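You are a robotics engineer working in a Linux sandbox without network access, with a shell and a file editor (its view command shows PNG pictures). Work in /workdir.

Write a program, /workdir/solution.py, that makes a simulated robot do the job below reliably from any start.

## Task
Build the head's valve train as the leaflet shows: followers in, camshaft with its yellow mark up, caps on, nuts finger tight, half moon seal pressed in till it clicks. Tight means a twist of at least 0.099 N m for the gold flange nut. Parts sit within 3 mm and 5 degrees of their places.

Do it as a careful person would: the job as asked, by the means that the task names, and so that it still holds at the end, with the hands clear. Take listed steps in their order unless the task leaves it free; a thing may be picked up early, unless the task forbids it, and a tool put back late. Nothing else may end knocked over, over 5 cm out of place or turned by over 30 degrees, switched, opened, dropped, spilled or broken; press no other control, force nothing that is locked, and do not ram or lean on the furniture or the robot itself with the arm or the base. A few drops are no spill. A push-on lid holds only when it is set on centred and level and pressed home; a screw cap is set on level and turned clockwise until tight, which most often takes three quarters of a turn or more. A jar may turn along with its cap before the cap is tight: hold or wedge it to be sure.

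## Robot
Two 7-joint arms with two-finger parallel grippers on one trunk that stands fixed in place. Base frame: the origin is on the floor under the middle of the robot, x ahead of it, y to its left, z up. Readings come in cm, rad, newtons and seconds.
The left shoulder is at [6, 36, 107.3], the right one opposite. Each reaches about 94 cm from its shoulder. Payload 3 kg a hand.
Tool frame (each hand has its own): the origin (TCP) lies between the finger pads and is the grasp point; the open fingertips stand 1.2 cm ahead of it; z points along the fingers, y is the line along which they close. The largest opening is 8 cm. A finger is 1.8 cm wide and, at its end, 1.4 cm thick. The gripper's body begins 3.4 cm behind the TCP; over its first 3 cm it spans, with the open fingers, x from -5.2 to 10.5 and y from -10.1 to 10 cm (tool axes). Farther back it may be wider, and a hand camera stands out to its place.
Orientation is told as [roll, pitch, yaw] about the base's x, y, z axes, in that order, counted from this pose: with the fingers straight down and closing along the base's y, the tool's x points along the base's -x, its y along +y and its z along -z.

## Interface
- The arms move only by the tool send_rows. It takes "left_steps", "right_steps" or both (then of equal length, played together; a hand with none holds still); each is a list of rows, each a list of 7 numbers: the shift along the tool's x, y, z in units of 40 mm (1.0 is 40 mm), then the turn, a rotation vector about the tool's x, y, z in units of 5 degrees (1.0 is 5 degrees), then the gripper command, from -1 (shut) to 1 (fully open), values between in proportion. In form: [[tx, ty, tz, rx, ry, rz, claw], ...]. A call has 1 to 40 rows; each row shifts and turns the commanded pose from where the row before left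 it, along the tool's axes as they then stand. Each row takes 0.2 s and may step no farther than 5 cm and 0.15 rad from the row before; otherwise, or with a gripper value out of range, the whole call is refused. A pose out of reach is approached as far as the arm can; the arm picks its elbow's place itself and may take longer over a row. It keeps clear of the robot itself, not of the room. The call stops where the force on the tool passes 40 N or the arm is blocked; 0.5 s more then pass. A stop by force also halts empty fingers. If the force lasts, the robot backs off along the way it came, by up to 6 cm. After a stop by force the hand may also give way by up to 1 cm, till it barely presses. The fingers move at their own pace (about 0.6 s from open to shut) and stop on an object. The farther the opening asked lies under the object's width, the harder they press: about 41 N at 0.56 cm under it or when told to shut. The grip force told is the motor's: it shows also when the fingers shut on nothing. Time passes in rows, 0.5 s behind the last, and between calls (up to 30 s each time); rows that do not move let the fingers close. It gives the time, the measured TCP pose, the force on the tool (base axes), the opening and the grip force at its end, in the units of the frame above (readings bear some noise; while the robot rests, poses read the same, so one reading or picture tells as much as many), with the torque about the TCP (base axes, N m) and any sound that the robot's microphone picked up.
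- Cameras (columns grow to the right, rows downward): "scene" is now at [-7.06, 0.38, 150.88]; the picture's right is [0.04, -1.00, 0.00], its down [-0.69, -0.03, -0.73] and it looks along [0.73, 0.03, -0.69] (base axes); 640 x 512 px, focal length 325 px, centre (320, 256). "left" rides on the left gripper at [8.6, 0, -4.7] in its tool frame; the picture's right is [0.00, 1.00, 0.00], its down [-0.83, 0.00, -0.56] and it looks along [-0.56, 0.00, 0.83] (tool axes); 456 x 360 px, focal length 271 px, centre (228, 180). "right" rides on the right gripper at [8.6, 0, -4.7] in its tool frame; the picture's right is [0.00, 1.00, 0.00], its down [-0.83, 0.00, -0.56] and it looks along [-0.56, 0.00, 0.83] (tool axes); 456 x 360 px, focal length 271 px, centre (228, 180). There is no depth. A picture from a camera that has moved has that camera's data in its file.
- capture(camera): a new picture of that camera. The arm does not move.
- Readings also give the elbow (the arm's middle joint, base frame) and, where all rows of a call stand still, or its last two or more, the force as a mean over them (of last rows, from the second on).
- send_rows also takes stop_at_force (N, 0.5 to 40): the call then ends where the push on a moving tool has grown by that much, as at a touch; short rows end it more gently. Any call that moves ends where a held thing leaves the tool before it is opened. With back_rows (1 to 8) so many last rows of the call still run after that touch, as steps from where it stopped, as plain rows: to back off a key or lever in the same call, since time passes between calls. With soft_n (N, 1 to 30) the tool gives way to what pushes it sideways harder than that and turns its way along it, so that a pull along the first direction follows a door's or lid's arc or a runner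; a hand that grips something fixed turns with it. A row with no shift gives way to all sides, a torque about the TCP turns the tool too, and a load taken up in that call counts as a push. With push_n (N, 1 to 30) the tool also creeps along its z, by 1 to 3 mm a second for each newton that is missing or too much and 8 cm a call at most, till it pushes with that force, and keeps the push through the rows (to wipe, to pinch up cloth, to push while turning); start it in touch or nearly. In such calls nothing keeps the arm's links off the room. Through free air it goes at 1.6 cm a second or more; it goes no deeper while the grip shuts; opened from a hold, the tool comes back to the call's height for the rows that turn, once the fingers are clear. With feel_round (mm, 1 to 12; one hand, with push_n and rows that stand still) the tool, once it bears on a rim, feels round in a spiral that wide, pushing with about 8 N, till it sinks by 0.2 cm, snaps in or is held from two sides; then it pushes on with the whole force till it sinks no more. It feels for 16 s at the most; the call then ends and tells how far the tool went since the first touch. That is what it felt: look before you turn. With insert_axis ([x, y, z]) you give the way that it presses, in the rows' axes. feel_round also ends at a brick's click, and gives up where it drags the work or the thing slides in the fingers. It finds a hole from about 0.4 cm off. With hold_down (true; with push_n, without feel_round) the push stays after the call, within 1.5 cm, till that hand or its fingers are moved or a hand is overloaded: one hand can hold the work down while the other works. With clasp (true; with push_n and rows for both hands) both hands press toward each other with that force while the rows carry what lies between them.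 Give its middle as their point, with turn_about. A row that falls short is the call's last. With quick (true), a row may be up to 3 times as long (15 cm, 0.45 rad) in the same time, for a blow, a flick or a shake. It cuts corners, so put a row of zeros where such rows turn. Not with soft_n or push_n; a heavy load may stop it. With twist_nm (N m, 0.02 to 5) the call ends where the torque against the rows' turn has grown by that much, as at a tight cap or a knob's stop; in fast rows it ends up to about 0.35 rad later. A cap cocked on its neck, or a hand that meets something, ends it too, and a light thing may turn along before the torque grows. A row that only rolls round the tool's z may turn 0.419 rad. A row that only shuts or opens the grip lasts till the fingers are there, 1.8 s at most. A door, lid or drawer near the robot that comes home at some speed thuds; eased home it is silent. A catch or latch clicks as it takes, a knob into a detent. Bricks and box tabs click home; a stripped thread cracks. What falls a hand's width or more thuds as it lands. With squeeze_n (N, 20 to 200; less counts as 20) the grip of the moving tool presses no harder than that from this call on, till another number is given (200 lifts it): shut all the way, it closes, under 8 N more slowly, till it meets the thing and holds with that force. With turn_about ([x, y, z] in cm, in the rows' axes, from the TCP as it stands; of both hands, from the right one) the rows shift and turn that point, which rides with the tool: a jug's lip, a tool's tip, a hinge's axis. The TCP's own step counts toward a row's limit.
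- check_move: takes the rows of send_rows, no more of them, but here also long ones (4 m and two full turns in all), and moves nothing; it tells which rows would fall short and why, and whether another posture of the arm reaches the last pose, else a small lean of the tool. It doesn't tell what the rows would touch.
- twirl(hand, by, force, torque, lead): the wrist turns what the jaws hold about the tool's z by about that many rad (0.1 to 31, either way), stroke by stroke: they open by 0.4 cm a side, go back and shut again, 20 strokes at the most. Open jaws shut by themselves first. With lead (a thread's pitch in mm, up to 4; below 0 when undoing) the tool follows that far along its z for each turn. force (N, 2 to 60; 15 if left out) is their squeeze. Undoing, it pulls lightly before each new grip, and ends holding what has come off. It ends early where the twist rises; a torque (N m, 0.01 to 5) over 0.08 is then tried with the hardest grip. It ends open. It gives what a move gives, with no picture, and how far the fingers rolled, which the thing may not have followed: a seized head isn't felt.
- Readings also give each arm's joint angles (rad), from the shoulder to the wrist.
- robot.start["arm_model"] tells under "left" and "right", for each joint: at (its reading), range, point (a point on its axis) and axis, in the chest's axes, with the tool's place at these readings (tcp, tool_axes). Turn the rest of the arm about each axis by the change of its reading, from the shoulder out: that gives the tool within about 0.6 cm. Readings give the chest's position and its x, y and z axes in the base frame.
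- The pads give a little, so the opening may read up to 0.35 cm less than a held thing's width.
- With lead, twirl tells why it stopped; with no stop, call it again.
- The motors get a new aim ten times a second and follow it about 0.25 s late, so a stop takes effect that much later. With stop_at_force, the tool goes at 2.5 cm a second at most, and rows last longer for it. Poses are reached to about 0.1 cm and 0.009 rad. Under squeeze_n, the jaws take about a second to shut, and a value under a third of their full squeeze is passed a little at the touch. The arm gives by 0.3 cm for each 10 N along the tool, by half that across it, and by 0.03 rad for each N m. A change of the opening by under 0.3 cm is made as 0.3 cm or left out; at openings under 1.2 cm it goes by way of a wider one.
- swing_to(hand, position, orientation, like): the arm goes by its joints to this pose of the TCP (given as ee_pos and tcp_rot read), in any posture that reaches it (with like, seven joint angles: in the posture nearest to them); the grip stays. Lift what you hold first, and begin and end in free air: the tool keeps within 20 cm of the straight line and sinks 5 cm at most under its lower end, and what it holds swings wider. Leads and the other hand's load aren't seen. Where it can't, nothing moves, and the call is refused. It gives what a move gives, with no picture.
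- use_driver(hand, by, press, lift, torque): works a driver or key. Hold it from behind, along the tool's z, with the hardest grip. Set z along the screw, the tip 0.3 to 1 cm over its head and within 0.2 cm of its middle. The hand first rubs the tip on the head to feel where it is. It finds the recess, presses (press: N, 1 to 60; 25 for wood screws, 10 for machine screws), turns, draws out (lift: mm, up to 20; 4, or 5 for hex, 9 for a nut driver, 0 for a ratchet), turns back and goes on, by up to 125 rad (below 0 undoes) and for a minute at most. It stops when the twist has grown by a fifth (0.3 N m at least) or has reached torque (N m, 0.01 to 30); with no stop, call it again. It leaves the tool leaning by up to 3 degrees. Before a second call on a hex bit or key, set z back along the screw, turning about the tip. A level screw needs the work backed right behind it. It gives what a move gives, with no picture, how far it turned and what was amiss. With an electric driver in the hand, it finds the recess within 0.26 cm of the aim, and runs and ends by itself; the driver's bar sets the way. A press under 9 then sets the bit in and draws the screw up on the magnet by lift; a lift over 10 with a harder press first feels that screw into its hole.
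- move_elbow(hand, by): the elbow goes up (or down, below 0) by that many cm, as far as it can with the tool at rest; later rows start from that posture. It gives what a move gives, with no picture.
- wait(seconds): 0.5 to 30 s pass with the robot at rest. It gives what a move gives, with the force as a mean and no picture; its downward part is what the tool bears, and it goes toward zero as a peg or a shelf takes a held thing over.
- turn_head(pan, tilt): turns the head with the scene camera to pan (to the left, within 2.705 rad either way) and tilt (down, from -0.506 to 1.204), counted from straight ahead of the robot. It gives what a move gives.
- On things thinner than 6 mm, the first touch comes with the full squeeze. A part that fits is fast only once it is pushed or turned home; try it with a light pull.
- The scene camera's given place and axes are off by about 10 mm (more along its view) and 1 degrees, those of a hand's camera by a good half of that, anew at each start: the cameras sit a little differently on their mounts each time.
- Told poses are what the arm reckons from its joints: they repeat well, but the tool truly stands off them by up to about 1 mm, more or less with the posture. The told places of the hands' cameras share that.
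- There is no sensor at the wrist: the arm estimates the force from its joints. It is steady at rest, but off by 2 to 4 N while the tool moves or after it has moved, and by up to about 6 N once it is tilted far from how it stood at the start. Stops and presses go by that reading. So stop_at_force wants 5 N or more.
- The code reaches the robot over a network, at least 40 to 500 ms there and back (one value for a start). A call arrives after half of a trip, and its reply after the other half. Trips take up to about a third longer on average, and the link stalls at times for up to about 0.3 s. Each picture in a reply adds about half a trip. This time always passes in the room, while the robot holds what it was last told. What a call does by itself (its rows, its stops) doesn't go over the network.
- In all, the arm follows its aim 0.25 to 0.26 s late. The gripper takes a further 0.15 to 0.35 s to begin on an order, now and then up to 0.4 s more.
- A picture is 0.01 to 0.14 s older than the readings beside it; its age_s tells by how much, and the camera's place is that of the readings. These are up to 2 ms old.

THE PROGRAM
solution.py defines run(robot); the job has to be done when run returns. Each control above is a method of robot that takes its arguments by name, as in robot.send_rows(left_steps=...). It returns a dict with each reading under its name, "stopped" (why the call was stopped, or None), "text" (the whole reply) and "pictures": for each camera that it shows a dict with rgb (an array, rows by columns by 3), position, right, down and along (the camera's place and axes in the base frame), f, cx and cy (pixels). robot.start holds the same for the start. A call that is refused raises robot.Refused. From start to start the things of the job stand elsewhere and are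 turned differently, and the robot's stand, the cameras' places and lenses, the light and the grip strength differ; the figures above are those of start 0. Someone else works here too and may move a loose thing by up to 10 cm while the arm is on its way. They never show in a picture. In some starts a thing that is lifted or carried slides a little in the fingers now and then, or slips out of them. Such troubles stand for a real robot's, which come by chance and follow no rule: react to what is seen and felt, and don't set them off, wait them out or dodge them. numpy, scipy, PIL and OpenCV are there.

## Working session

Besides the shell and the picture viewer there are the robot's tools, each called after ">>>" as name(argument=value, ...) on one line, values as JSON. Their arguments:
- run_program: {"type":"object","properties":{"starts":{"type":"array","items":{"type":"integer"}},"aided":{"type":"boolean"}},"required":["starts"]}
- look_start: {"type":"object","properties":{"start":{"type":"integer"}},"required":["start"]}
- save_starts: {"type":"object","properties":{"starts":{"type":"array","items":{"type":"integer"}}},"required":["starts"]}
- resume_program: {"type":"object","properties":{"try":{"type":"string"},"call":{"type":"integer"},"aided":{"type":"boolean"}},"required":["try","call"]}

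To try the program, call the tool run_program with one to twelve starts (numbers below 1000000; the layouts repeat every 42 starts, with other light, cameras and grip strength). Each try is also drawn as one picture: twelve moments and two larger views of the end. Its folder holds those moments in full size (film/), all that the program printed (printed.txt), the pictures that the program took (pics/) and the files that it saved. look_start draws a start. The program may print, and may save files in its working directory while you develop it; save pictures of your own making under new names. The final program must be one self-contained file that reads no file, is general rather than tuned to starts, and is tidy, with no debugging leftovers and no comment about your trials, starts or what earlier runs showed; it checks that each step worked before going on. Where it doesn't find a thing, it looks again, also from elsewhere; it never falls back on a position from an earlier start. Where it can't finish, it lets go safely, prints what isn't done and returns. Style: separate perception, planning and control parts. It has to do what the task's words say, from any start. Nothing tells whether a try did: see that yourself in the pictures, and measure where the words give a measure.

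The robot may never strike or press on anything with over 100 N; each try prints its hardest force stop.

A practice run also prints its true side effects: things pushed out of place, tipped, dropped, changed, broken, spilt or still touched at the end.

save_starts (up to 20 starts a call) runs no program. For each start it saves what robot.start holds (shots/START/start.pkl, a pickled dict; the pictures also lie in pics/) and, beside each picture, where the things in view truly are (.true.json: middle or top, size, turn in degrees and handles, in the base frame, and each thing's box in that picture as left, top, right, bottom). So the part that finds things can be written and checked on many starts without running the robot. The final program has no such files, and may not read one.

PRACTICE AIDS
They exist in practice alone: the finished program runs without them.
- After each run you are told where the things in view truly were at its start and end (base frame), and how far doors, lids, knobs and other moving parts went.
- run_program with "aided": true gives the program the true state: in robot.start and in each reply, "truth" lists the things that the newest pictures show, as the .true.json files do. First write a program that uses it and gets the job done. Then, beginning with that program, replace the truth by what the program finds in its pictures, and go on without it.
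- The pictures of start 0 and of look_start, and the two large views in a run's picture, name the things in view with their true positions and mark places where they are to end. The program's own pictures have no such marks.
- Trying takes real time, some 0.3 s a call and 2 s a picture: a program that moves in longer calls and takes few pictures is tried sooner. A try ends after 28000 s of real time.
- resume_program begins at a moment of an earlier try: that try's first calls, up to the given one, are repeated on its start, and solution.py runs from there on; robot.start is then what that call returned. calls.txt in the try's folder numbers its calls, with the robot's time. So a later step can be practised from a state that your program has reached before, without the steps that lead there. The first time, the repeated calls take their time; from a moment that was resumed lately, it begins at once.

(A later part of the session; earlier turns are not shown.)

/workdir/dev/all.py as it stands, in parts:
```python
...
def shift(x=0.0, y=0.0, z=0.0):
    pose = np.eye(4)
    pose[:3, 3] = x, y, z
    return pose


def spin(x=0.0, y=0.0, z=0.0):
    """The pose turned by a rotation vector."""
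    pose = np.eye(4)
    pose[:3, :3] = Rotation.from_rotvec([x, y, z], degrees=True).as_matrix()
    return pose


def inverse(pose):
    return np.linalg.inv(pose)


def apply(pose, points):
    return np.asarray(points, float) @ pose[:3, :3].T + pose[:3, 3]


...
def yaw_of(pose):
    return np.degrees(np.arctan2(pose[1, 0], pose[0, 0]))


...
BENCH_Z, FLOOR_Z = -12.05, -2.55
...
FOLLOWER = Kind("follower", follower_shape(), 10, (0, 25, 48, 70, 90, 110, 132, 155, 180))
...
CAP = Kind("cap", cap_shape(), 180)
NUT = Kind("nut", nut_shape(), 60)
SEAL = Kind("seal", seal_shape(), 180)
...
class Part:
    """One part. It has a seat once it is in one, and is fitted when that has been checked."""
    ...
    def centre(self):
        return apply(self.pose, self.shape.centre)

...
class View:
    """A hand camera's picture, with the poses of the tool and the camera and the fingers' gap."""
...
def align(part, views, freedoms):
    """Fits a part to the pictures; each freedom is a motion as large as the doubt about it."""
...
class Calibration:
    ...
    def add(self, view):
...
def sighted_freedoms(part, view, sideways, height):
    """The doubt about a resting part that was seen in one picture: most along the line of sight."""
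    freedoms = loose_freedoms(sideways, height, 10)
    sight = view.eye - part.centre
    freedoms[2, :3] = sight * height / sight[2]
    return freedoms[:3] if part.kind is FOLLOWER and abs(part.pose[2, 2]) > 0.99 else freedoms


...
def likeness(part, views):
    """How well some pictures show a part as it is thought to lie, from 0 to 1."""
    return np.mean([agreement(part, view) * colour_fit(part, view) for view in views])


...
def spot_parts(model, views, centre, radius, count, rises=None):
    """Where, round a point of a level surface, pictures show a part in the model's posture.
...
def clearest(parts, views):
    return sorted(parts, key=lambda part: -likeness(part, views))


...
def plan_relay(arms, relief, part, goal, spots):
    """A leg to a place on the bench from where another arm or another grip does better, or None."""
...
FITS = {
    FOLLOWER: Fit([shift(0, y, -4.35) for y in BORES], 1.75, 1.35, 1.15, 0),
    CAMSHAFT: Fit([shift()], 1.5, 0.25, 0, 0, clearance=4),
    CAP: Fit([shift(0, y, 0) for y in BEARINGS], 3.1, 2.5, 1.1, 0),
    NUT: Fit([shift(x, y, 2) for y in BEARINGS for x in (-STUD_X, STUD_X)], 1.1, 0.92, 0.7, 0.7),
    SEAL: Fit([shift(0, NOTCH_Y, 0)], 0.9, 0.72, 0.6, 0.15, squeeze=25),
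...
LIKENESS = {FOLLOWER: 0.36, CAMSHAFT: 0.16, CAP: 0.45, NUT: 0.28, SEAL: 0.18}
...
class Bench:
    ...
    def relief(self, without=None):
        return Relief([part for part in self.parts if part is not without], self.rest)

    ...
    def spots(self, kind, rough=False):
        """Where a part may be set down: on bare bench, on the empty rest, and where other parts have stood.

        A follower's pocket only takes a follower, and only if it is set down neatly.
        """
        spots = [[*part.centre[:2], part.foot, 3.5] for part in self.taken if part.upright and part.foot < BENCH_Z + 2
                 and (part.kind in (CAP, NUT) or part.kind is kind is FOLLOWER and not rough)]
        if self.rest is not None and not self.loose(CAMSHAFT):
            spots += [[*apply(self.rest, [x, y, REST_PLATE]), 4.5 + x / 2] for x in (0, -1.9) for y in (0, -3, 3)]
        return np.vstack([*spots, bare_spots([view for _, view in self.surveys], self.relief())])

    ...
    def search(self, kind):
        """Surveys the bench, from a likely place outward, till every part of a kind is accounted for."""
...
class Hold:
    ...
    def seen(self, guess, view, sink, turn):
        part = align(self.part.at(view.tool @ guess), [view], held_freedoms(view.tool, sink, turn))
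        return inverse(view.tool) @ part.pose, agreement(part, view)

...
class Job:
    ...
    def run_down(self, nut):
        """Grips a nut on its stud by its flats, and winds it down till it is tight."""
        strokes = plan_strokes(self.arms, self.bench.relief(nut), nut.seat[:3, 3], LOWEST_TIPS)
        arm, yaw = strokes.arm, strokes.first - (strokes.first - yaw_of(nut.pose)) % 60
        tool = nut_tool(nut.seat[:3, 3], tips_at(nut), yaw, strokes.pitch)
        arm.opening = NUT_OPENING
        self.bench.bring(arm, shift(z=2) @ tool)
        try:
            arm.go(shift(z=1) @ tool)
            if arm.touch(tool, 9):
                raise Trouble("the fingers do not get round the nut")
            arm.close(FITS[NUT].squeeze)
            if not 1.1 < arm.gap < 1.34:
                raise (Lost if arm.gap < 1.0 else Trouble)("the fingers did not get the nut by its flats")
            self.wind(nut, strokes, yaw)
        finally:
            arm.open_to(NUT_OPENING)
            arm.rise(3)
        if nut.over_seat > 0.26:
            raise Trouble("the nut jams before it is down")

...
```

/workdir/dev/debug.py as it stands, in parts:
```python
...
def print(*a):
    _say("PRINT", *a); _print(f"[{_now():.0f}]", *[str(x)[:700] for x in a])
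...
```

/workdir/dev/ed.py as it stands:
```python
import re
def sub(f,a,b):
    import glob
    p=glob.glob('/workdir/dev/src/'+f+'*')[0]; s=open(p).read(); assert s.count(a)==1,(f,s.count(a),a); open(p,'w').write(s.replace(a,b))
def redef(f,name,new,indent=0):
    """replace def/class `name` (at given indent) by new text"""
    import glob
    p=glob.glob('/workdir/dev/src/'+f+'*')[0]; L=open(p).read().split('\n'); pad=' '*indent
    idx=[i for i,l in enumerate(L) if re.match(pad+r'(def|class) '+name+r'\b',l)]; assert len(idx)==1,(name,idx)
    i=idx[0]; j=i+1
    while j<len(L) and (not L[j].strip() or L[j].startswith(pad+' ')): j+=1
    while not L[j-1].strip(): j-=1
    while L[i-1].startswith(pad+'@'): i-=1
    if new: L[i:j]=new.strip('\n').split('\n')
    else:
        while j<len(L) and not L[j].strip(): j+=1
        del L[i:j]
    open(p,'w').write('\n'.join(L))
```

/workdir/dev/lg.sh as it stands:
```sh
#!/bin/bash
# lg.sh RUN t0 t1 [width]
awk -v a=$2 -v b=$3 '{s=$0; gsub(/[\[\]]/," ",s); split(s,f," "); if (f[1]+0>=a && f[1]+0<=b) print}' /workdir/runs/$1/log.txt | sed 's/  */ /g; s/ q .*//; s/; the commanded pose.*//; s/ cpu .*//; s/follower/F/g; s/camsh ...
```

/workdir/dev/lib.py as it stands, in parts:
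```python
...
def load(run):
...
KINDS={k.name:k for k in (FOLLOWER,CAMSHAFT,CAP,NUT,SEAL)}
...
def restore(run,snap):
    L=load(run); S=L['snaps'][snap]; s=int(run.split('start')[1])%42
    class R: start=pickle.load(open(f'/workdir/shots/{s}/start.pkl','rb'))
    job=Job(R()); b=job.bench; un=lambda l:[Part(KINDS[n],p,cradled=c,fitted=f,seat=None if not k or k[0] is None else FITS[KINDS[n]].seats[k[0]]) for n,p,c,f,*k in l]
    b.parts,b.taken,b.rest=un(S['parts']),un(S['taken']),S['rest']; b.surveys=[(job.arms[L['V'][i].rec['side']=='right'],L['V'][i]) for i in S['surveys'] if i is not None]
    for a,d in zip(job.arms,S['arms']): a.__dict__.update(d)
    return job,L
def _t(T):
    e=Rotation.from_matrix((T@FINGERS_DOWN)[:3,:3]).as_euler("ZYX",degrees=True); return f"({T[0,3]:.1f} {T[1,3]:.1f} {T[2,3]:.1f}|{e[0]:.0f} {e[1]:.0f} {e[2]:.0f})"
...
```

View /workdir/view/a.png

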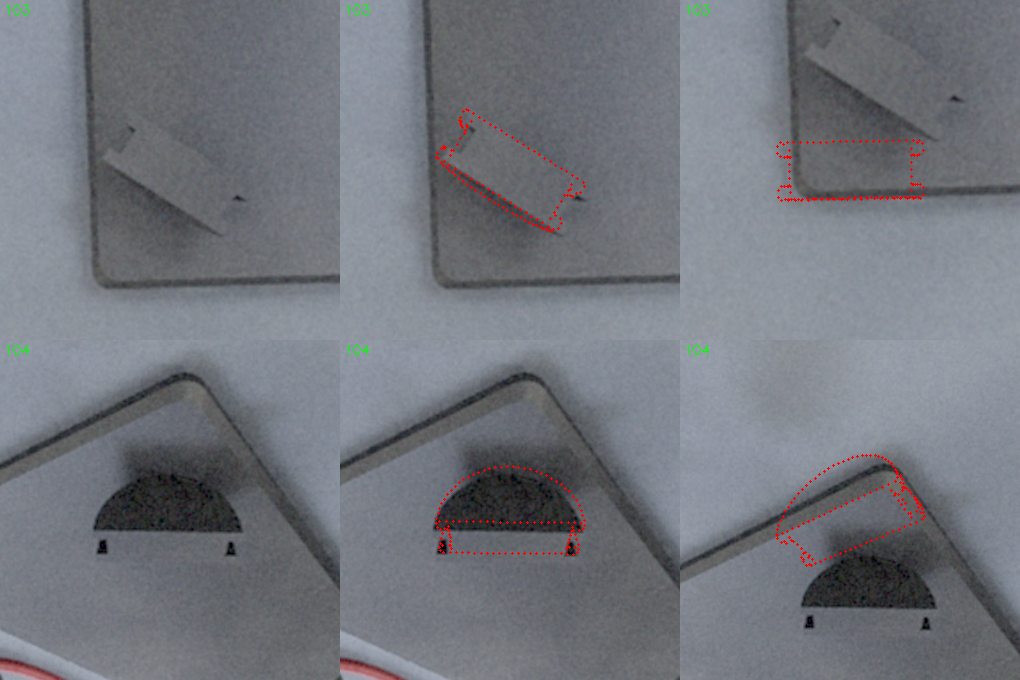

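```bash
cd /workdir; ls runs | sed 's/_start.*//' | sort | uniq -c | tail -22 | tr '\n' ' '; du -sh runs; df -h . | tail -1; cat > dev/ms_set.py <<'E'
exec(open('/workdir/dev/lib.py').read())
import re
TRUE={"cam follower": "follower", "cam cap": "cap", "gold flange nut": "nut", "half moon seal": "seal"}
out=[]
for d in sorted(glob.glob('/workdir/runs/0[234]*')):
    if not os.path.exists(d+'/log.pkl') or not os.path.exists(d+'/log.txt'): continue
    lines=open(d+'/log.txt').read().split('\n'); L=None
    for i,l in enumerate(lines):
        m=re.search(r'> measure (\w+)\(([^|]*)\|([^)]*)\)',l)
        if not m: continue
        looks=[]
        for k in lines[i+1:i+9]:
            if '> ' in k or 'PRINT' in k: break
            n=re.search(r'look (\d+) ',k)
            if n: looks.append(int(n.group(1)))
        if len(looks)!=2: continue
        L=L or pickle.load(open(d+'/log.pkl','rb'))
        p=np.array(m.group(2).split(),float); e=np.array(m.group(3).split(),float)
        pose=shift(*p); pose[:3,:3]=Rotation.from_euler('ZYX',e,degrees=True).as_matrix()
        recs=[L['views'][j] for j in looks]; ts=[t for r in recs[::-1] for t in (r['truth'] or []) if TRUE.get(t['name'])==m.group(1)]
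        if not any(r['truth'] for r in recs): continue
        O=recs[0]['origin']; c=Part(KINDS[m.group(1)],pose).centre
        t=min(ts,key=lambda t:np.linalg.norm(apply(inverse(O),t['centre'])-c),default=None)
        out.append(dict(dir=d,kind=m.group(1),pose=pose,looks=looks,recs=[{k:r[k] for k in ('f','cx','cy','tool','mount','gap')} for r in recs],
            true=None if t is None else (apply(inverse(O),t['centre']),(t.get('yaw') or 0)-yaw_of(O),t.get('tilt'))))
pickle.dump(out,open('/workdir/dev/ms_set.pkl','wb'))
from collections import Counter
print(Counter(o['kind'] for o in out))
E
python dev/ms_set.py
```

```text
      4 022       6 023       1 024       4 025       4 026       3 027      10 028       9 029       6 030       6 031       5 032       4 033      12 034      12 035      12 036      12 037       1 038      12 039       1 040      12 041       8 042      12 043 9.7G	runs
/dev/vda        252G   12G   70G  14% /
Counter({'follower': 630, 'nut': 281, 'cap': 191, 'seal': 119, 'camshaft': 21})
```

```bash
cd /workdir; cat > dev/ms_eval.py <<'E'
exec(open('/workdir/dev/lib.py').read())
import time
D=[o for o in pickle.load(open('/workdir/dev/ms_set.pkl','rb')) if o['kind']!='camshaft']
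def old(part,views):
    guesses = [part] + spot_parts(part, views[:1], np.r_[part.centre[:2], part.foot], 2, 1)
    return clearest([align(guess, views, sighted_freedoms(guess, views[0], 0.35, 1.1)) for guess in guesses], views)[0]
def new(part,views):
    guesses = clearest(spot_parts(part, views, np.r_[part.centre[:2], part.foot], 2, 8, np.arange(-1.05, 1.1, 0.15)), views)[:2]
    return clearest([align(guess, views, sighted_freedoms(guess, views[0], 0.35, 1.1 if guess is part else 0.4)) for guess in [part] + guesses], views)[0]
res=[]; k=int(sys.argv[1]); seen=set(); nf=0
for n,o in enumerate(D):
    first=(o['dir'],o['kind']) not in seen; seen.add((o['dir'],o['kind']))
    if o['kind']=='follower' and n%3: continue
    if n%2!=k: continue
    V=[View(dict(r,rgb=cv2.imread(f"{o['dir']}/v{i}.png")[...,::-1]),r['tool'],r['mount'],r['gap']) for r,i in zip(o['recs'],o['looks'])]
    part=Part(KINDS[o['kind']],o['pose'],cradled=o['kind']=='seal' and first and o['pose'][1,3]<-15)
    r=dict(n=n)
    for f in (old,new):
        t=time.process_time(); p=f(part,V); r[f.__name__]=(p.pose,[likeness(p,[v]) for v in V],time.process_time()-t)
    res.append(r)
pickle.dump(res,open(f'/workdir/dev/ms_res{k}.pkl','wb'))
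E
(OMP_NUM_THREADS=1 timeout 560 python dev/ms_eval.py 0 &  OMP_NUM_THREADS=1 timeout 560 python dev/ms_eval.py 1; wait) 2>&1 | tail -5; ls -la dev/ms_res*
```

```text
Traceback (most recent call last):
  File "/workdir/dev/ms_eval.py", line 15, in <module>
    V=[View(dict(r,rgb=cv2.imread(f"{o['dir']}/v{i}.png")[...,::-1]),r['tool'],r['mount'],r['gap']) for r,i in zip(o['recs'],o['looks'])]
                       ~~~~~~~~~~~~~~~~~~~~~~~~~~~~~~~~~~^^^^^^^^^^
TypeError: 'NoneType' object is not subscriptablels: cannot access 'dev/ms_res*': No such file or directory
```

```bash
cd /workdir; sed -i "s/^    if n%2!=k: continue/    if n%2!=k or not os.path.exists(f\"{o['dir']}\/v{o['looks'][1]}.png\"): continue/" dev/ms_eval.py
(OMP_NUM_THREADS=1 timeout 1500 python dev/ms_eval.py 0 &  OMP_NUM_THREADS=1 timeout 1500 python dev/ms_eval.py 1; wait) 2>&1 | tail -5; ls -la dev/ms_res*
```

```text
-rw-r--r-- 1 agent agent 167381 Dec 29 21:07 dev/ms_res0.pkl
-rw-r--r-- 1 agent agent 168261 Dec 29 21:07 dev/ms_res1.pkl
```

```bash
cd /workdir; cat > dev/ms_show.py <<'E'
exec(open('/workdir/dev/lib.py').read())
D=[o for o in pickle.load(open('/workdir/dev/ms_set.pkl','rb')) if o['kind']!='camshaft']
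R=sum((pickle.load(open(f'/workdir/dev/ms_res{k}.pkl','rb')) for k in (0,1)),[])
names=[k for k in R[0] if k!='n']
for kn,kind in KINDS.items():
    rows=[]
    for r in R:
        o=D[r['n']]
        if o['kind']!=kn: continue
        row=[]
        for f in names:
            pose,sc,t=r[f]; c=Part(kind,pose).centre; sc=np.array(sc)/LIKENESS[kind]; ok=sc.mean()>=1 and sc.min()>=.65
            e=c-o['true'][0] if o['true'] else np.full(3,99.); s=kind.symmetry
            dy=(yaw_of(pose)-o['true'][1]-90+s/2)%s-s/2 if o['true'] and kn!='follower' else 0
            row.append([ok,np.hypot(*e[:2]),e[2],dy,t,sc.mean()])
        rows.append((r['n'],np.array(row)))
    if not rows: continue
    A=np.array([a for _,a in rows]); 
    for j,f in enumerate(names):
        ok=A[:,j,0]>0; print(kn,f,len(A),'ok',ok.sum(),'xy',np.percentile(A[ok,j,1],[50,90,99]),'z',np.percentile(A[ok,j,2],[1,50,99]),'yaw',np.percentile(abs(A[ok,j,3]),[50,90,99]),'cpu %.1f'%A[:,j,4].mean())
    z=np.median(A[:,0,2])
    for n,a in rows:
        bad=(a[:,1]>.25)|(abs(a[:,2]-z)>.3)|(abs(a[:,3])>8)|(a[:,0]==0)
        if bad.any() and (a[:,0].any() or a[:,1].min()<.5): print('  ',D[n]['dir'][14:],D[n]['looks'],'tilt',D[n]['true'] and D[n]['true'][2],*[x[[0,1,2,3,5]].round(2) for x in a])
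E
python dev/ms_show.py
```

```text
follower old 175 ok 173 xy [0.065 0.134 0.213] z [-0.002  0.098  0.221] yaw [0. 0. 0.] cpu 0.1
follower new 175 ok 174 xy [0.064 0.137 0.239] z [-0.009  0.095  0.227] yaw [0. 0. 0.] cpu 0.2
   030_start16 [28, 29] tilt 0 [1.   0.27 0.23 0.   1.51] [1.   0.27 0.23 0.   1.51]
   037_start11 [33, 34] tilt 0 [0.   0.05 0.44 0.   0.92] [0.   0.05 0.44 0.   0.92]
   037_start20 [74, 75] tilt 16 [ 0.    0.35 -0.23  0.    1.07] [ 1.    0.25 -0.01  0.    1.02]
cap old 189 ok 183 xy [0.061 0.118 0.176] z [-0.001  0.176  0.326] yaw [0.251 0.524 0.771] cpu 0.4
cap new 189 ok 183 xy [0.061 0.119 0.177] z [-0.005  0.175  0.334] yaw [0.251 0.513 0.824] cpu 1.3
   043_start108 [65, 66] tilt 0 [ 0.    0.08 -0.15 -0.47  0.79] [ 0.    0.09 -0.09 -0.6   0.79]
nut old 281 ok 278 xy [0.071 0.133 0.207] z [0.004 0.107 0.233] yaw [ 1.689  5.043 14.766] cpu 0.1
nut new 281 ok 279 xy [0.07  0.134 0.207] z [-0.     0.107  0.227] yaw [1.517 4.142 6.098] cpu 0.3
   030_start7 [43, 44] tilt 0 [1.   0.33 0.9  0.96 1.43] [ 1.    0.12  0.12 -0.94  1.88]
   036_start26 [54, 55] tilt 0 [ 0.    0.29  0.88 -1.97  1.05] [ 1.    0.06  0.11 -2.15  1.93]
   036_start31 [49, 50] tilt 0 [  1.     0.15   0.08 -15.78   1.71] [ 1.    0.14  0.09 -4.66  1.93]
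   039_start100 [103, 104] tilt 0 [0.   0.28 0.6  0.84 1.06] [0.   0.27 0.62 6.03 1.08]
   039_start100 [114, 115] tilt 0 [1.   0.06 0.12 9.14 1.92] [1.   0.06 0.12 2.08 1.99]
   039_start101 [84, 85] tilt 0 [ 1.    0.06  0.07 14.65  1.71] [1.   0.11 0.07 4.33 1.88]
   039_start99 [89, 90] tilt 0 [ 1.    0.1   0.12 10.01  1.79] [1.   0.11 0.11 9.94 1.79]
   034_start65 [74, 75] tilt 0 [ 1.    0.04  0.09 15.17  1.74] [1.   0.03 0.08 4.16 1.94]
   034_start70 [105, 106] tilt 0 [ 0.    0.25  0.52 -2.2   1.08] [ 0.    0.2   0.36 -3.73  1.08]
   039_start99 [77, 78] tilt 0 [ 1.    0.06  0.1  13.58  1.74] [1.   0.07 0.1  4.01 1.94]
   043_start110 [227, 228] tilt 0 [ 1.    0.06  0.14 24.05  1.66] [1.   0.04 0.11 3.61 1.98]
seal old 119 ok 116 xy [  0.068   1.664 140.007] z [-0.909  0.119 99.   ] yaw [ 0.347  0.924 85.023] cpu 0.4
seal new 119 ok 117 xy [  0.064   6.379 140.007] z [-0.564  0.116 99.   ] yaw [ 0.329  0.9   86.136] cpu 0.9
   033_start47 [128, 129] tilt 0 [ 1.   18.1   1.41 58.73  1.28] [ 1.   18.12  1.57 67.48  1.17]
   033_start62 [124, 125] tilt 22 [1.   0.43 0.45 5.33 1.49] [ 1.    0.42 -0.27  5.08  1.46]
   034_start56 [142, 143] tilt 0 [ 1.    0.25  0.12 -0.34  2.34] [ 1.    0.25  0.11 -0.1   2.33]
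   035_start30 [136, 137] tilt 0 [  1.    12.56   0.9  -89.66   1.29] [  1.    12.57   0.9  -89.69   1.29]
   035_start4 [234, 235] tilt None [  0.   140.01  99.     0.     0.51] [  1.   140.01  99.     0.     1.33]
   036_start26 [98, 99] tilt None [  1.   140.01  99.     0.     2.06] [  1.   140.01  99.     0.     2.06]
   036_start29 [49, 50] tilt None [  1.   140.01  99.     0.     2.21] [  1.   140.01  99.     0.     2.21]
   043_start105 [110, 111] tilt 0 [ 1.    2.37 -0.91 32.84  1.04] [ 0.    0.04  0.29 -0.55  1.17]
   030_start21 [71, 72] tilt None [  1.   140.01  99.     0.     1.98] [  1.   140.01  99.     0.     1.98]
   033_start48 [205, 206] tilt None [  1.   140.01  99.     0.     2.29] [  1.   140.01  99.     0.     2.29]
   034_start82 [105, 106] tilt None [  1.   140.01  99.     0.     2.  ] [  1.   140.01  99.     0.     2.  ]
   035_start15 [350, 351] tilt None [  0.   140.01  99.     0.     0.88] [  1.   140.01  99.     0.     1.08]
   035_start30 [179, 180] tilt 0 [ 1.   12.53  0.87 89.75  1.24] [ 1.   12.53  0.89 89.8   1.24]
   035_start4 [268, 269] tilt None [  0.   140.01  99.     0.     0.69] [  1.   140.01  99.     0.     1.25]
   036_start13 [103, 104] tilt 0 [1.   0.08 0.17 0.36 1.97] [ 1.    0.13 -0.62  0.45  1.61]
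   036_start22 [92, 93] tilt 0 [ 1.    1.05 -0.52  0.61  1.66] [1.   0.06 0.14 0.52 1.51]
   036_start8 [167, 168] tilt 0 [1.   0.08 0.42 0.14 1.62] [1.   0.1  0.4  0.15 1.63]
   043_start105 [103, 104] tilt 0 [ 1.    2.28 -0.91 32.59  1.3 ] [ 1.    2.28 -0.9  33.03  1.28]
   043_start105 [117, 118] tilt 0 [ 1.    2.3  -0.96 32.75  1.13] [ 0.    0.04  0.29 -0.78  1.27]
   043_start106 [123, 124] tilt None [  1.   140.01  99.     0.     1.93] [  1.   140.01  99.     0.     1.93]
```

```bash
cd /workdir; cp -r dev/src dev/src_043; grep -h "> set_down hold" runs/0[34]*/log.txt >/dev/null; cat > /tmp/a.py <<'E'
exec(open('dev/lib.py').read())
import re
done=set()
for d in sorted(glob.glob('runs/0[34]*'))[::-1]:
    s=int(d.split('start')[1])%42
    if s in done or not os.path.exists(d+'/log.pkl'): continue
    t=open(d+'/log.txt').read()
    m=re.search(r'> move seal\(([^|]*)\| (\S+).*last=(\w+)',t)
    if not m: continue
    done.add(s)
    if m.group(3)=='True': continue
    L=load(d[5:]); k=[i for i,S in enumerate(L['snaps']) if S['kind']=='seal'][0]
    try: job,L=restore(d[5:],k)
    except Exception as e: print(d,'skip',repr(e)[:50]); continue
    seal=Part(SEAL,shift(*map(float,m.group(1).split()))@spin(z=float(m.group(2))),cradled=True); b=job.bench; b.parts.append(seal)
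    sp=b.spots(SEAL); tray=(sp[:,2]>BENCH_Z+.3)&(sp[:,2]<BENCH_Z+.9)&(sp[:,3]==3.5)
    goal=shift(z=.6)@FITS[SEAL].seats[0]
    ls=[plan_relay(job.arms,b.relief(seal),seal,goal,x) for x in (sp,sp[~tray])]
    print(d[5:],s,seal.pose[:2,3].round(),*[l and f'{_t(l.leave)} {l.cost:.1f}' for l in ls],flush=True)
print(len(done))
E
python - < /tmp/a.py
```

```text
043_start114 30 [  5. -24.] (-16.3 2.1 -8.7|-30 -15 0) 4.2 (-16.3 2.1 -8.7|-30 -15 0) 4.2
043_start113 29 [  8. -27.] (-16.4 -21.3 -9.1|60 11 0) 4.2 (-19.1 -3.4 -9.0|30 11 -0) 4.9
043_start112 28 [  8. -26.] (-17.1 -2.4 -9.0|36 12 -6) 9.8 (-17.1 -2.4 -9.0|36 12 -6) 9.8
043_start111 27 [  8. -27.] (-18.4 4.9 -9.0|30 12 -6) 7.3 (-18.4 4.9 -9.0|30 12 -6) 7.3
043_start109 25 [  6. -25.] (-16.8 -1.7 -8.7|-30 -18 -6) 9.4 (-16.8 -1.7 -8.7|-30 -18 -6) 9.4
043_start108 24 [  6. -28.] (-18.0 2.0 -8.8|-30 -11 0) 3.8 (-18.0 2.0 -8.8|-30 -11 0) 3.8
043_start107 23 [  9. -24.] (-16.3 -21.8 -9.0|46 -12 18) 17.2 (-14.8 -16.8 -9.9|46 -12 18) 17.8
043_start106 22 [  8. -27.] (-17.2 -22.0 -9.1|30 12 -3) 5.5 (-17.6 -0.3 -8.9|120 18 -3) 5.9
043_start105 21 [ 10. -25.] (-14.6 -21.2 -8.8|54 18 -12) 12.4 (-14.6 -21.2 -8.8|54 18 -12) 12.4
043_start104 20 [  9. -25.] (-15.0 28.0 -9.8|96 -24 15) 15.1 (-15.0 28.0 -9.8|96 -24 15) 15.1
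043_start103 19 [  6. -25.] (-15.5 1.2 -8.6|-30 -18 -3) 7.8 (-15.5 1.2 -8.6|-30 -18 -3) 7.8
039_start99 15 [  6. -28.] (-18.1 -3.1 -9.0|120 11 0) 3.8 (-18.1 -3.1 -9.0|120 11 0) 3.8
039_start98 14 [  8. -26.] (-17.8 -3.4 -9.0|36 12 -9) 11.3 (-17.8 -3.4 -9.0|36 12 -9) 11.3
039_start97 13 [  8. -26.] (-16.6 -19.9 -9.0|60 12 -9) 8.7 (-17.3 -1.8 -8.8|30 12 -9) 9.7
039_start94 10 [  8. -27.] (-15.2 -17.0 -9.9|60 11 0) 4.5 (-15.2 -17.0 -9.9|60 11 0) 4.5
039_start93 9 [  8. -25.] (-19.0 -15.5 -9.9|30 12 -12) 11.6 (-19.0 -15.5 -9.9|30 12 -12) 11.6
039_start88 4 [  7. -24.] (-17.6 -0.8 -8.5|-30 -18 -6) 9.8 (-17.6 -0.8 -8.5|-30 -18 -6) 9.8
039_start85 1 [  6. -26.] (-14.8 5.1 -8.6|-0 -12 -3) 7.2 (-14.8 5.1 -8.6|-0 -12 -3) 7.2
039_start84 0 [  7. -27.] (-18.1 -21.8 -9.1|30 12 -3) 5.3 (-16.9 -1.7 -8.9|120 12 -3) 6.0
039_start101 17 [  6. -26.] (-16.7 -2.7 -8.6|-30 -12 -3) 7.3 (-16.7 -2.7 -8.6|-30 -12 -3) 7.3
036_start8 8 [  9. -24.] (-17.1 -1.8 -8.9|46 12 -18) 17.2 (-17.1 -1.8 -8.9|46 12 -18) 17.2
036_start33 33 [  8. -26.] (-18.4 -1.8 -8.8|30 12 -6) 7.6 (-18.4 -1.8 -8.8|30 12 -6) 7.6
036_start31 31 [  9. -27.] (-19.0 -2.7 -8.9|30 18 -3) 6.1 (-19.0 -2.7 -8.9|30 18 -3) 6.1
036_start26 26 [  9. -23.] (-15.9 -23.0 -9.1|46 -12 21) 19.3 (-16.0 5.3 -8.9|106 12 -21) 20.0
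035_start2 2 [  8. -27.] (-17.0 20.5 -9.8|-150 15 0) 4.7 (-17.0 20.5 -9.8|-150 15 0) 4.7
26
```

```bash
cd /workdir; cat > /tmp/e.py <<'E'
exec(open('dev/ed.py').read())
sub('g_','''        A follower's pocket only takes a follower, and only if it is set down neatly.
        """
        spots = [[*part.centre[:2], part.foot, 3.5] for part in self.taken if part.upright and part.foot < BENCH_Z + 2
                 and (part.kind in (CAP, NUT) or part.kind is kind is FOLLOWER and not rough)]
''','''        A follower's pocket only takes a follower that is set down neatly. The seal hardly shows on the dark tray.
        """
        hosts = [CAP, NUT] * (kind is not SEAL) + [FOLLOWER] * (kind is FOLLOWER and not rough)
        spots = [[*part.centre[:2], part.foot, 3.5] for part in self.taken
                 if part.kind in hosts and part.upright and part.foot < BENCH_Z + 2]
''')
sub('g_','''        guesses = [part] + spot_parts(part, views[:1], np.r_[part.centre[:2], part.foot], 2, 1)
''','''        base = np.r_[part.centre[:2], part.foot]
        guesses = [part] + spot_parts(part, views[:1], base, 2, 1) + spot_parts(part, views, base, 2, 2, np.arange(-1, 1.1, 0.15))
''')
sub('g_','''            if not 1.1 < arm.gap < 1.34:
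                raise''','''            if not 1.1 < arm.gap < 1.34:
                nut.pose = nut.pose @ spin(z=25)
                raise''')
sub('g_','''        """Grips a nut on its stud by its flats, and winds it down till it is tight."""''',
'''        """Grips a nut on its stud by its flats, and winds it down till it is tight.

        If the fingers meet its corners, it stands otherwise than was thought, and the next grip is turned.
        """''')
E
python - < /tmp/e.py
python - <<'E'
s=open('/workdir/dev/ms_eval.py').read()
a=s.index('def new'); b=s.index('res=[]')
s=s[:a]+'''def new(part,views):
    base = np.r_[part.centre[:2], part.foot]
    guesses = [part] + spot_parts(part, views[:1], base, 2, 1) + spot_parts(part, views, base, 2, 2, np.arange(-1, 1.1, 0.15))
    return clearest([align(guess, views, sighted_freedoms(guess, views[0], 0.35, 1.1)) for guess in guesses], views)[0]
'''+s[b:]
open('/workdir/dev/ms_eval.py','w').write(s)
E
(OMP_NUM_THREADS=1 python dev/ms_eval.py 0 &  OMP_NUM_THREADS=1 python dev/ms_eval.py 1; wait); python dev/ms_show.py | grep -v "tilt None"
```

```text
follower old 175 ok 173 xy [0.065 0.134 0.213] z [-0.002  0.098  0.221] yaw [0. 0. 0.] cpu 0.1
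follower new 175 ok 174 xy [0.067 0.141 0.238] z [-0.024  0.098  0.228] yaw [0. 0. 0.] cpu 0.2
   030_start16 [28, 29] tilt 0 [1.   0.27 0.23 0.   1.51] [1.   0.27 0.23 0.   1.51]
   037_start11 [33, 34] tilt 0 [0.   0.05 0.44 0.   0.92] [0.   0.04 0.47 0.   0.94]
   037_start20 [74, 75] tilt 16 [ 0.    0.35 -0.23  0.    1.07] [ 1.    0.35 -0.23  0.    1.07]
cap old 189 ok 183 xy [0.061 0.118 0.176] z [-0.001  0.176  0.326] yaw [0.251 0.524 0.771] cpu 0.4
cap new 189 ok 183 xy [0.061 0.117 0.176] z [-0.006  0.175  0.324] yaw [0.238 0.522 0.742] cpu 1.7
   043_start108 [65, 66] tilt 0 [ 0.    0.08 -0.15 -0.47  0.79] [ 0.    0.08 -0.15 -0.47  0.79]
nut old 281 ok 278 xy [0.071 0.133 0.207] z [0.004 0.107 0.233] yaw [ 1.689  5.043 14.766] cpu 0.1
nut new 281 ok 279 xy [0.07  0.134 0.196] z [0.001 0.107 0.228] yaw [1.381 4.001 6.067] cpu 0.3
   030_start7 [43, 44] tilt 0 [1.   0.33 0.9  0.96 1.43] [1.   0.12 0.13 2.97 1.87]
   036_start26 [54, 55] tilt 0 [ 0.    0.29  0.88 -1.97  1.05] [ 1.    0.07  0.1  -0.82  1.95]
   036_start31 [49, 50] tilt 0 [  1.     0.15   0.08 -15.78   1.71] [ 1.    0.14  0.09 -0.97  1.96]
   039_start100 [103, 104] tilt 0 [0.   0.28 0.6  0.84 1.06] [0.   0.28 0.6  0.84 1.06]
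   039_start100 [114, 115] tilt 0 [1.   0.06 0.12 9.14 1.92] [1.   0.06 0.12 0.5  1.98]
   039_start101 [84, 85] tilt 0 [ 1.    0.06  0.07 14.65  1.71] [1.   0.09 0.06 3.02 1.94]
   039_start99 [89, 90] tilt 0 [ 1.    0.1   0.12 10.01  1.79] [ 1.    0.1   0.12 10.01  1.79]
   034_start65 [74, 75] tilt 0 [ 1.    0.04  0.09 15.17  1.74] [ 1.    0.03  0.1  -3.08  1.94]
   034_start70 [105, 106] tilt 0 [ 0.    0.25  0.52 -2.2   1.08] [0.   0.24 0.48 1.04 1.11]
   039_start99 [77, 78] tilt 0 [ 1.    0.06  0.1  13.58  1.74] [1.   0.06 0.1  5.04 1.94]
   043_start110 [227, 228] tilt 0 [ 1.    0.06  0.14 24.05  1.66] [ 1.    0.04  0.11 -4.03  1.94]
seal old 119 ok 116 xy [  0.068   1.664 140.007] z [-0.909  0.119 99.   ] yaw [ 0.347  0.924 85.023] cpu 0.4
seal new 119 ok 116 xy [  0.065   1.261 140.007] z [-0.825  0.122 99.   ] yaw [ 0.365  0.894 84.455] cpu 1.1
   033_start47 [128, 129] tilt 0 [ 1.   18.1   1.41 58.73  1.28] [ 1.   18.1   1.41 58.41  1.28]
   033_start62 [124, 125] tilt 22 [1.   0.43 0.45 5.33 1.49] [1.   0.45 0.48 5.41 1.5 ]
   034_start56 [142, 143] tilt 0 [ 1.    0.25  0.12 -0.34  2.34] [ 1.    0.25  0.12 -0.32  2.34]
   035_start30 [136, 137] tilt 0 [  1.    12.56   0.9  -89.66   1.29] [  1.    12.56   0.9  -89.54   1.3 ]
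   036_start31 [77, 78] tilt 9 [ 1.    0.16  0.1  -0.92  1.45] [ 1.    1.46 -1.8   2.84  1.53]
   043_start105 [110, 111] tilt 0 [ 1.    2.37 -0.91 32.84  1.04] [ 0.    0.04  0.29 -0.78  1.18]
   035_start30 [179, 180] tilt 0 [ 1.   12.53  0.87 89.75  1.24] [ 1.   12.24  1.5  89.05  1.27]
   036_start22 [92, 93] tilt 0 [ 1.    1.05 -0.52  0.61  1.66] [ 1.    1.07 -0.35  0.63  1.68]
   036_start8 [167, 168] tilt 0 [1.   0.08 0.42 0.14 1.62] [1.   0.08 0.42 0.14 1.62]
   043_start105 [103, 104] tilt 0 [ 1.    2.28 -0.91 32.59  1.3 ] [ 1.    2.28 -0.91 32.59  1.3 ]
   043_start105 [117, 118] tilt 0 [ 1.    2.3  -0.96 32.75  1.13] [ 1.    0.04  0.29 -0.62  1.27]
```

```bash
cd /workdir; dev/lg.sh 043_start103 520 640 200
```

```text
[ 521.4] > feel_seat F(0 6.9 -4.3 | -90.0 0 0.0)
[ 524.1] #208 left 3 {'squeeze_n': 20} (0.1 6.9 3.1 | -89.4 0.2 -0.2) gap 0 F [0.0, 1.0, -1.6] | 
[ 528.7] > press (0 6.9 -0.6 | 180.0 0 180.0) [1.850, -0.700] 7
[ 535.2] #211 left 27 {'stop_at_force': 7} (0 6.9 -0.5 | 0.2 0.2 -0.2) gap 0 F [0.1, 0.7, 0.5] | row 23 (left hand): TOUCH
[ 536.5] < press 0.081
[ 536.5] SNAP 5 call 212
[ 536.5] > fit F (0 12.3 -4.3 | 0 0.0 0)
[ 536.5] < plan [F(-1.6 19.7 -10.8 | 7.0 0 0.0), Leg[left take(-1.6 19.7 -8.4 | -73.0 -23.0 0) leave(0 12.3 -0.7 | -90.0 -23.0 0) last=True w=3.0 cost=2.22]]
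[ 536.5] > measure F(-1.6 19.7 -10.8 | 7.0 0 0.0) Leg[left take(-1.6 19.7 -8.4 | -73.0 -23.0 0) leave(0 12.3 -0.7 | -90.0 -23.0 0) last=True w=3.0 cost=2.22]
[ 542.5] look 50 left (-5.2 13.4 5.8 | -120.3 32.2 -0.4)
[ 546.9] ELBOW [-12.7 28.3 22.96] -> [-12.8 26.4 23.61] tool moved [0 0 -0.03] None
[ 549.9] look 51 left (-1.6 19.7 -4.9 | -73.0 -23.0 -0.2) true F head [-1.5 19.7 -9.72] tool [1.8 0.1 4.38] yaw -92.0 tilt 0
[ 549.9] likeness F(-1.5 19.6 -11.0 | 6.4 -0.7 -1.9) [view50, view51] 0.52
[ 549.9] likeness F(-1.6 19.7 -11.0 | 7.0 0 0.0) [view50, view51] 0.52
[ 549.9] likeness F(-1.6 19.7 -11.0 | 7.0 0 0.0) [view50] 0.59
[ 549.9] likeness F(-1.6 19.7 -11.0 | 7.0 0 0.0) [view51] 0.45
[ 549.9] < plan [F(-1.6 19.7 -11.0 | 7.0 0 0.0), Leg[left take(-1.6 19.7 -8.6 | -73.0 -23.0 0) leave(0 12.3 -0.7 | -90.0 -23.0 0) last=True w=3.0 cost=2.30]]
[ 549.9] > move F(-1.6 19.7 -11.0 | 7.0 0 0.0) Leg[left take(-1.6 19.7 -8.6 | -73.0 -23.0 0) leave(0 12.3 -0.7 | -90.0 -23.0 0) last=True w=3.0 cost=2.30]
[ 552.5] ELBOW [-12.6 25.9 14.76] -> [-12.6 25.9 14.76] tool moved [0 0 -0.02] None
[ 558.0] #223 left 5 {'stop_at_force': 9} (-1.6 19.8 -8.6 | -72.8 -22.8 0.1) gap 4.2 F [-1.2, 0.5, 1.5] | 
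[ 559.6] #224 left 3 {'squeeze_n': 60} (-1.6 19.8 -8.6 | -72.8 -22.8 0.1) gap 2.9 F [-1.2, 0.5, 1.1] | 
[ 559.6] < grasp (0.9 0 2.2 | 180.0 -23.0 180.0)
[ 559.6] look 52 left (-1.6 19.8 -8.6 | -72.8 -22.8 0.1) true F head [-1.6 19.6 -9.72] tool [0.3 0 1.09] yaw -92.0 tilt 0
[ 559.6] < seen [(0.8 0 2.2 | 180.0 -22.0 180.0), 0.314]
[ 561.4] > insert hold(0.9 0 2.2 | 180.0 -23.0 180.0) (0 12.3 -3.2 | -90.0 0 0.0)
[ 565.9] look 53 left (0 12.3 0.8 | -89.9 -23.0 0.1) true F head [0 12.1 -0.22] tool [0.2 0 1.07] yaw -109.0 tilt 0
[ 565.9] < seen [(0.9 0 2.4 | 180.0 -23.0 180.0), 0.205]
[ 565.9] < seen [(0.5 0 1.2 | 180.0 -22.2 180.0), 0.000]
[ 565.9] < seen [(1.2 0 2.2 | 180.0 -34.4 180.0), 0.316]
[ 569.8] #230 left 8 {'stop_at_force': 6} (0 12.6 -0.4 | -90.2 -35.4 0.5) gap 2.9 F [-0.5, 0.9, 5.0] | 
[ 573.2] > feel_seat F(0 12.3 -4.3 | -90.0 0 0.0)
[ 576.0] #233 left 3 {'squeeze_n': 20} (0 12.6 3.7 | -89.9 -35.4 -0.1) gap 0 F [0.2, 0.8, -1.4] | 
[ 579.1] > press (0 12.3 -0.6 | 90.0 0 180.0) [1.850, -0.700] 7
[ 580.1] #235 left 3 {} (0 12.2 1.3 | -90.0 -0.1 0) gap 0 F [1.2, 0.8, -1.3] | row 3 (left hand): the force on the tool passed its limit at 40 N (the readings are from after the stop)
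[ 580.1] PRINT the left arm was stopped on its way: stopped in row 3 (left hand): the force on the tool passed its limit at 40 N (the readings are from after the stop)
[ 580.1] > feel_seat F(0 12.3 -4.3 | -90.0 0 0.0)
[ 581.4] #236 left 3 {'squeeze_n': 20} (0 12.2 1.3 | -90.0 -0.1 0) gap 0 F [1.4, 1.0, -1.0] | 
[ 584.0] > press (0 12.3 -0.6 | 90.0 0 180.0) [1.850, -0.700] 7
[ 587.0] #239 left 27 {'stop_at_force': 7} (0 12.3 1.3 | -90.0 -0.1 0) gap 0 F [-0.2, 1.5, 0.9] | row 6 (left hand): TOUCH
[ 588.2] < press 1.911
[ 588.2] PRINT the F has not gone down into its seat
[ 588.2] < plan [F(0 12.3 -2.4 | -90.0 0 0.0), Leg[left take(0 12.3 -0.1 | -90.0 -8.0 0) leave(0 12.3 -0.9 | -90.0 -8.0 0) last=True w=3.0 cost=0.59]]
[ 588.2] > measure F(0 12.3 -2.4 | -90.0 0 0.0) Leg[left take(0 12.3 -0.1 | -90.0 -8.0 0) leave(0 12.3 -0.9 | -90.0 -8.0 0) last=True w=3.0 cost=0.59]
[ 592.6] look 54 left (-3.6 5.9 3.9 | -120.1 42.3 -0.1) true F head [ 0 6.8 -3.02] tool [-2.7 2.7 6.95] yaw -155.0 tilt 0
[ 596.8] look 55 left (0 12.3 3.3 | -90.0 -7.7 0) true F head [0 12.5 -1.72] tool [ 0.9 0 4.96] yaw -112.0 tilt 39
[ 596.8] likeness F(0.1 12.0 -2.9 | -93.0 -28.3 11.6) [view54, view55] 0.38
[ 596.8] likeness F(-0.1 12.8 -3.2 | -90.0 0 0.0) [view54, view55] 0.24
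[ 596.8] likeness F(0.1 12.0 -2.9 | -93.0 -28.3 11.6) [view54] 0.28
[ 596.8] likeness F(0.1 12.0 -2.9 | -93.0 -28.3 11.6) [view55] 0.48
[ 596.8] < plan [F(0.1 12.0 -2.9 | -93.0 -28.3 11.6), Leg[left take(-0.1 13.0 -0.6 | -90.0 -20.0 0) leave(5.3 25.1 -9.3 | -150.0 5.0 0) last=False w=3.0 cost=4.79]]
[ 596.8] > move F(0.1 12.0 -2.9 | -93.0 -28.3 11.6) Leg[left take(-0.1 13.0 -0.6 | -90.0 -20.0 0) leave(5.3 25.1 -9.3 | -150.0 5.0 0) last=False w=3.0 cost=4.79]
[ 604.0] #247 left 5 {'stop_at_force': 9} (-0.1 12.9 -0.5 | -90.0 -19.9 -0.2) gap 4.3 F [-0.9, 1.5, 1.5] | 
[ 606.1] #248 left 3 {'squeeze_n': 60} (-0.1 13.0 -0.5 | -90.0 -19.9 0.5) gap 2.9 F [2.0, 1.0, 0.4] | 
[ 606.1] < grasp (0 0 2.6 | 177.8 8.4 -179.1)
[ 606.1] look 56 left (-0.1 13.0 -0.5 | -90.0 -19.9 0.5) true F head [0 12.6 -1.72] tool [0.0 0 1.23] yaw -112.0 tilt 38
[ 606.1] < seen [(-0.1 0 2.4 | 177.8 9.0 -179.1), 0.286]
[ 608.0] > set_down hold(0 0 2.6 | 177.8 8.4 -179.1) (5.4 25.1 -11.9 | -147.8 -3.4 1.1)
[ 612.9] ELBOW [-4.7 26.5 22.73] -> [-4.7 26.5 22.73] tool moved [ 0 -0. 0.01] None
[ 615.4] look 57 left (5.2 25.1 -7.1 | -150.1 5.1 -0.1) true F head [ 5.5 25.1 -8.42] tool [0.1 0 1.27] yaw -168.0 tilt 13
[ 615.4] < seen [(-0.1 0 2.4 | 177.8 9.4 -179.2), 0.297]
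[ 615.4] < seen [(-0.1 0 2.4 | 177.8 10.3 -179.2), 0.304]
[ 615.4] < seen [(-0.4 0 2.3 | 177.7 19.7 -179.6), 0.413]
[ 619.8] #256 left 20 {'stop_at_force': 6} (5.3 25.0 -9.2 | -150.1 5.1 -0.1) gap 2.9 F [1.3, 1.7, 0.1] | row 12 (left hand): TOUCH
[ 623.2] > recover F [ 5.5 25.1 -10.6 ] [[ 5.5 25.1 -10.6 ]]
[ 623.2] > inspect F [ 5.5 25.1 -10.6 ]
[ 625.7] look 58 left (1.7 23.0 1.0 | -149.8 19.8 0.4)
[ 628.7] look 59 left (1.9 18.8 4.7 | -120.1 32.0 -0.2)
[ 632.0] look 60 left (4.2 22.8 -2.0 | -119.9 4.8 0) true F head [ 5.4 24.9 -10.72] tool [ 1.7 0 8.84] yaw -168.0 tilt 0
[ 639.5] look 61 left (5.5 24.7 6.3 | 90.2 5.0 0.2)
```

```bash
cd /workdir; cat > /tmp/a.py <<'E'
exec(open('dev/lib.py').read())
import re
rows=[]
for d in sorted(glob.glob('runs/0[34]*')):
    if not os.path.exists(d+'/log.txt') or d[5:8] in ('030','031','032'): continue
    lines=open(d+'/log.txt').read().split('\n'); first=None
    P=lambda l:(np.array(re.findall(r'-?\d+\.\d+',l.split('seen')[1])[:7],float))
    for i,l in enumerate(lines):
        if '< seen' in l and 'look' in lines[i-1] and '< seen' not in lines[i+1]: first=P(l); t0=lines[i-1]
        if '< seen' in l and 'look' in lines[i-1] and '< seen' in lines[i+1] and first is not None:
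            S=np.array([P(x) for x in lines[i:i+3]]); sc=S[:,6]; k=np.argmax(sc*(1,.85,.7)*(sc>(0,.25,.25)))
            R=lambda s:Rotation.from_euler('ZYX',s[3:6],degrees=True)
            turn=np.degrees((R(S[k])*R(first).inv()).magnitude())
            m=re.search(r'true (\w+) head.*tool \[(.*)\] yaw (\S+) tilt (\S+)',lines[i-1]); m0=re.search(r'true (\w+) head.*tool \[(.*)\] yaw (\S+) tilt (\S+)',t0)
            if not m or not m0 or m.group(1)=='camshaft': continue
            dt=np.array(m.group(2).split(),float)-np.array(m0.group(2).split(),float)
            ctx=[x for x in lines[i-4:i] if 'insert' in x or 'set_down' in x]
            if turn>4 or (ctx and 'insert' in ctx[0] and float(m.group(4))>4): print(d[5:],l[1:8],m.group(1),'ins' if ctx and 'insert' in ctx[0] else 'set','k',k,f'turn {turn:.0f} s0 {first[6]:.2f}',sc,'true tilt',m0.group(4),m.group(4),'slide',dt.round(1))
            rows.append(k)
print(np.bincount(rows))
E
python - < /tmp/a.py
```

```text
033_start47  2660.2 seal set k 2 turn 10 s0 0.26 [0.31  0.312 0.46 ] true tilt 0 10 slide [ 0.   0.  -0.1]
033_start48   402.8 follower set k 2 turn 11 s0 0.27 [0.282 0.289 0.471] true tilt 9 11 slide [ 0. -0.  0.]
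033_start48  1685.7 follower set k 2 turn 18 s0 0.17 [0.186 0.17  0.316] true tilt 90 45 slide [-0.1 -0.  -0. ]
039_start88  2545.4 seal ins k 0 turn 0 s0 0.38 [0.294 0.283 0.289] true tilt 1 5 slide [ 0.   0.  -0.1]
039_start94  2284.8 seal ins k 0 turn 0 s0 0.30 [0.271 0.268 0.267] true tilt 7 7 slide [-0.  -0.1  0.1]
043_start103   565.9 follower ins k 2 turn 12 s0 0.31 [0.205 0.    0.316] true tilt 0 0 slide [-0.  0. -0.]
[914   3   4]
```

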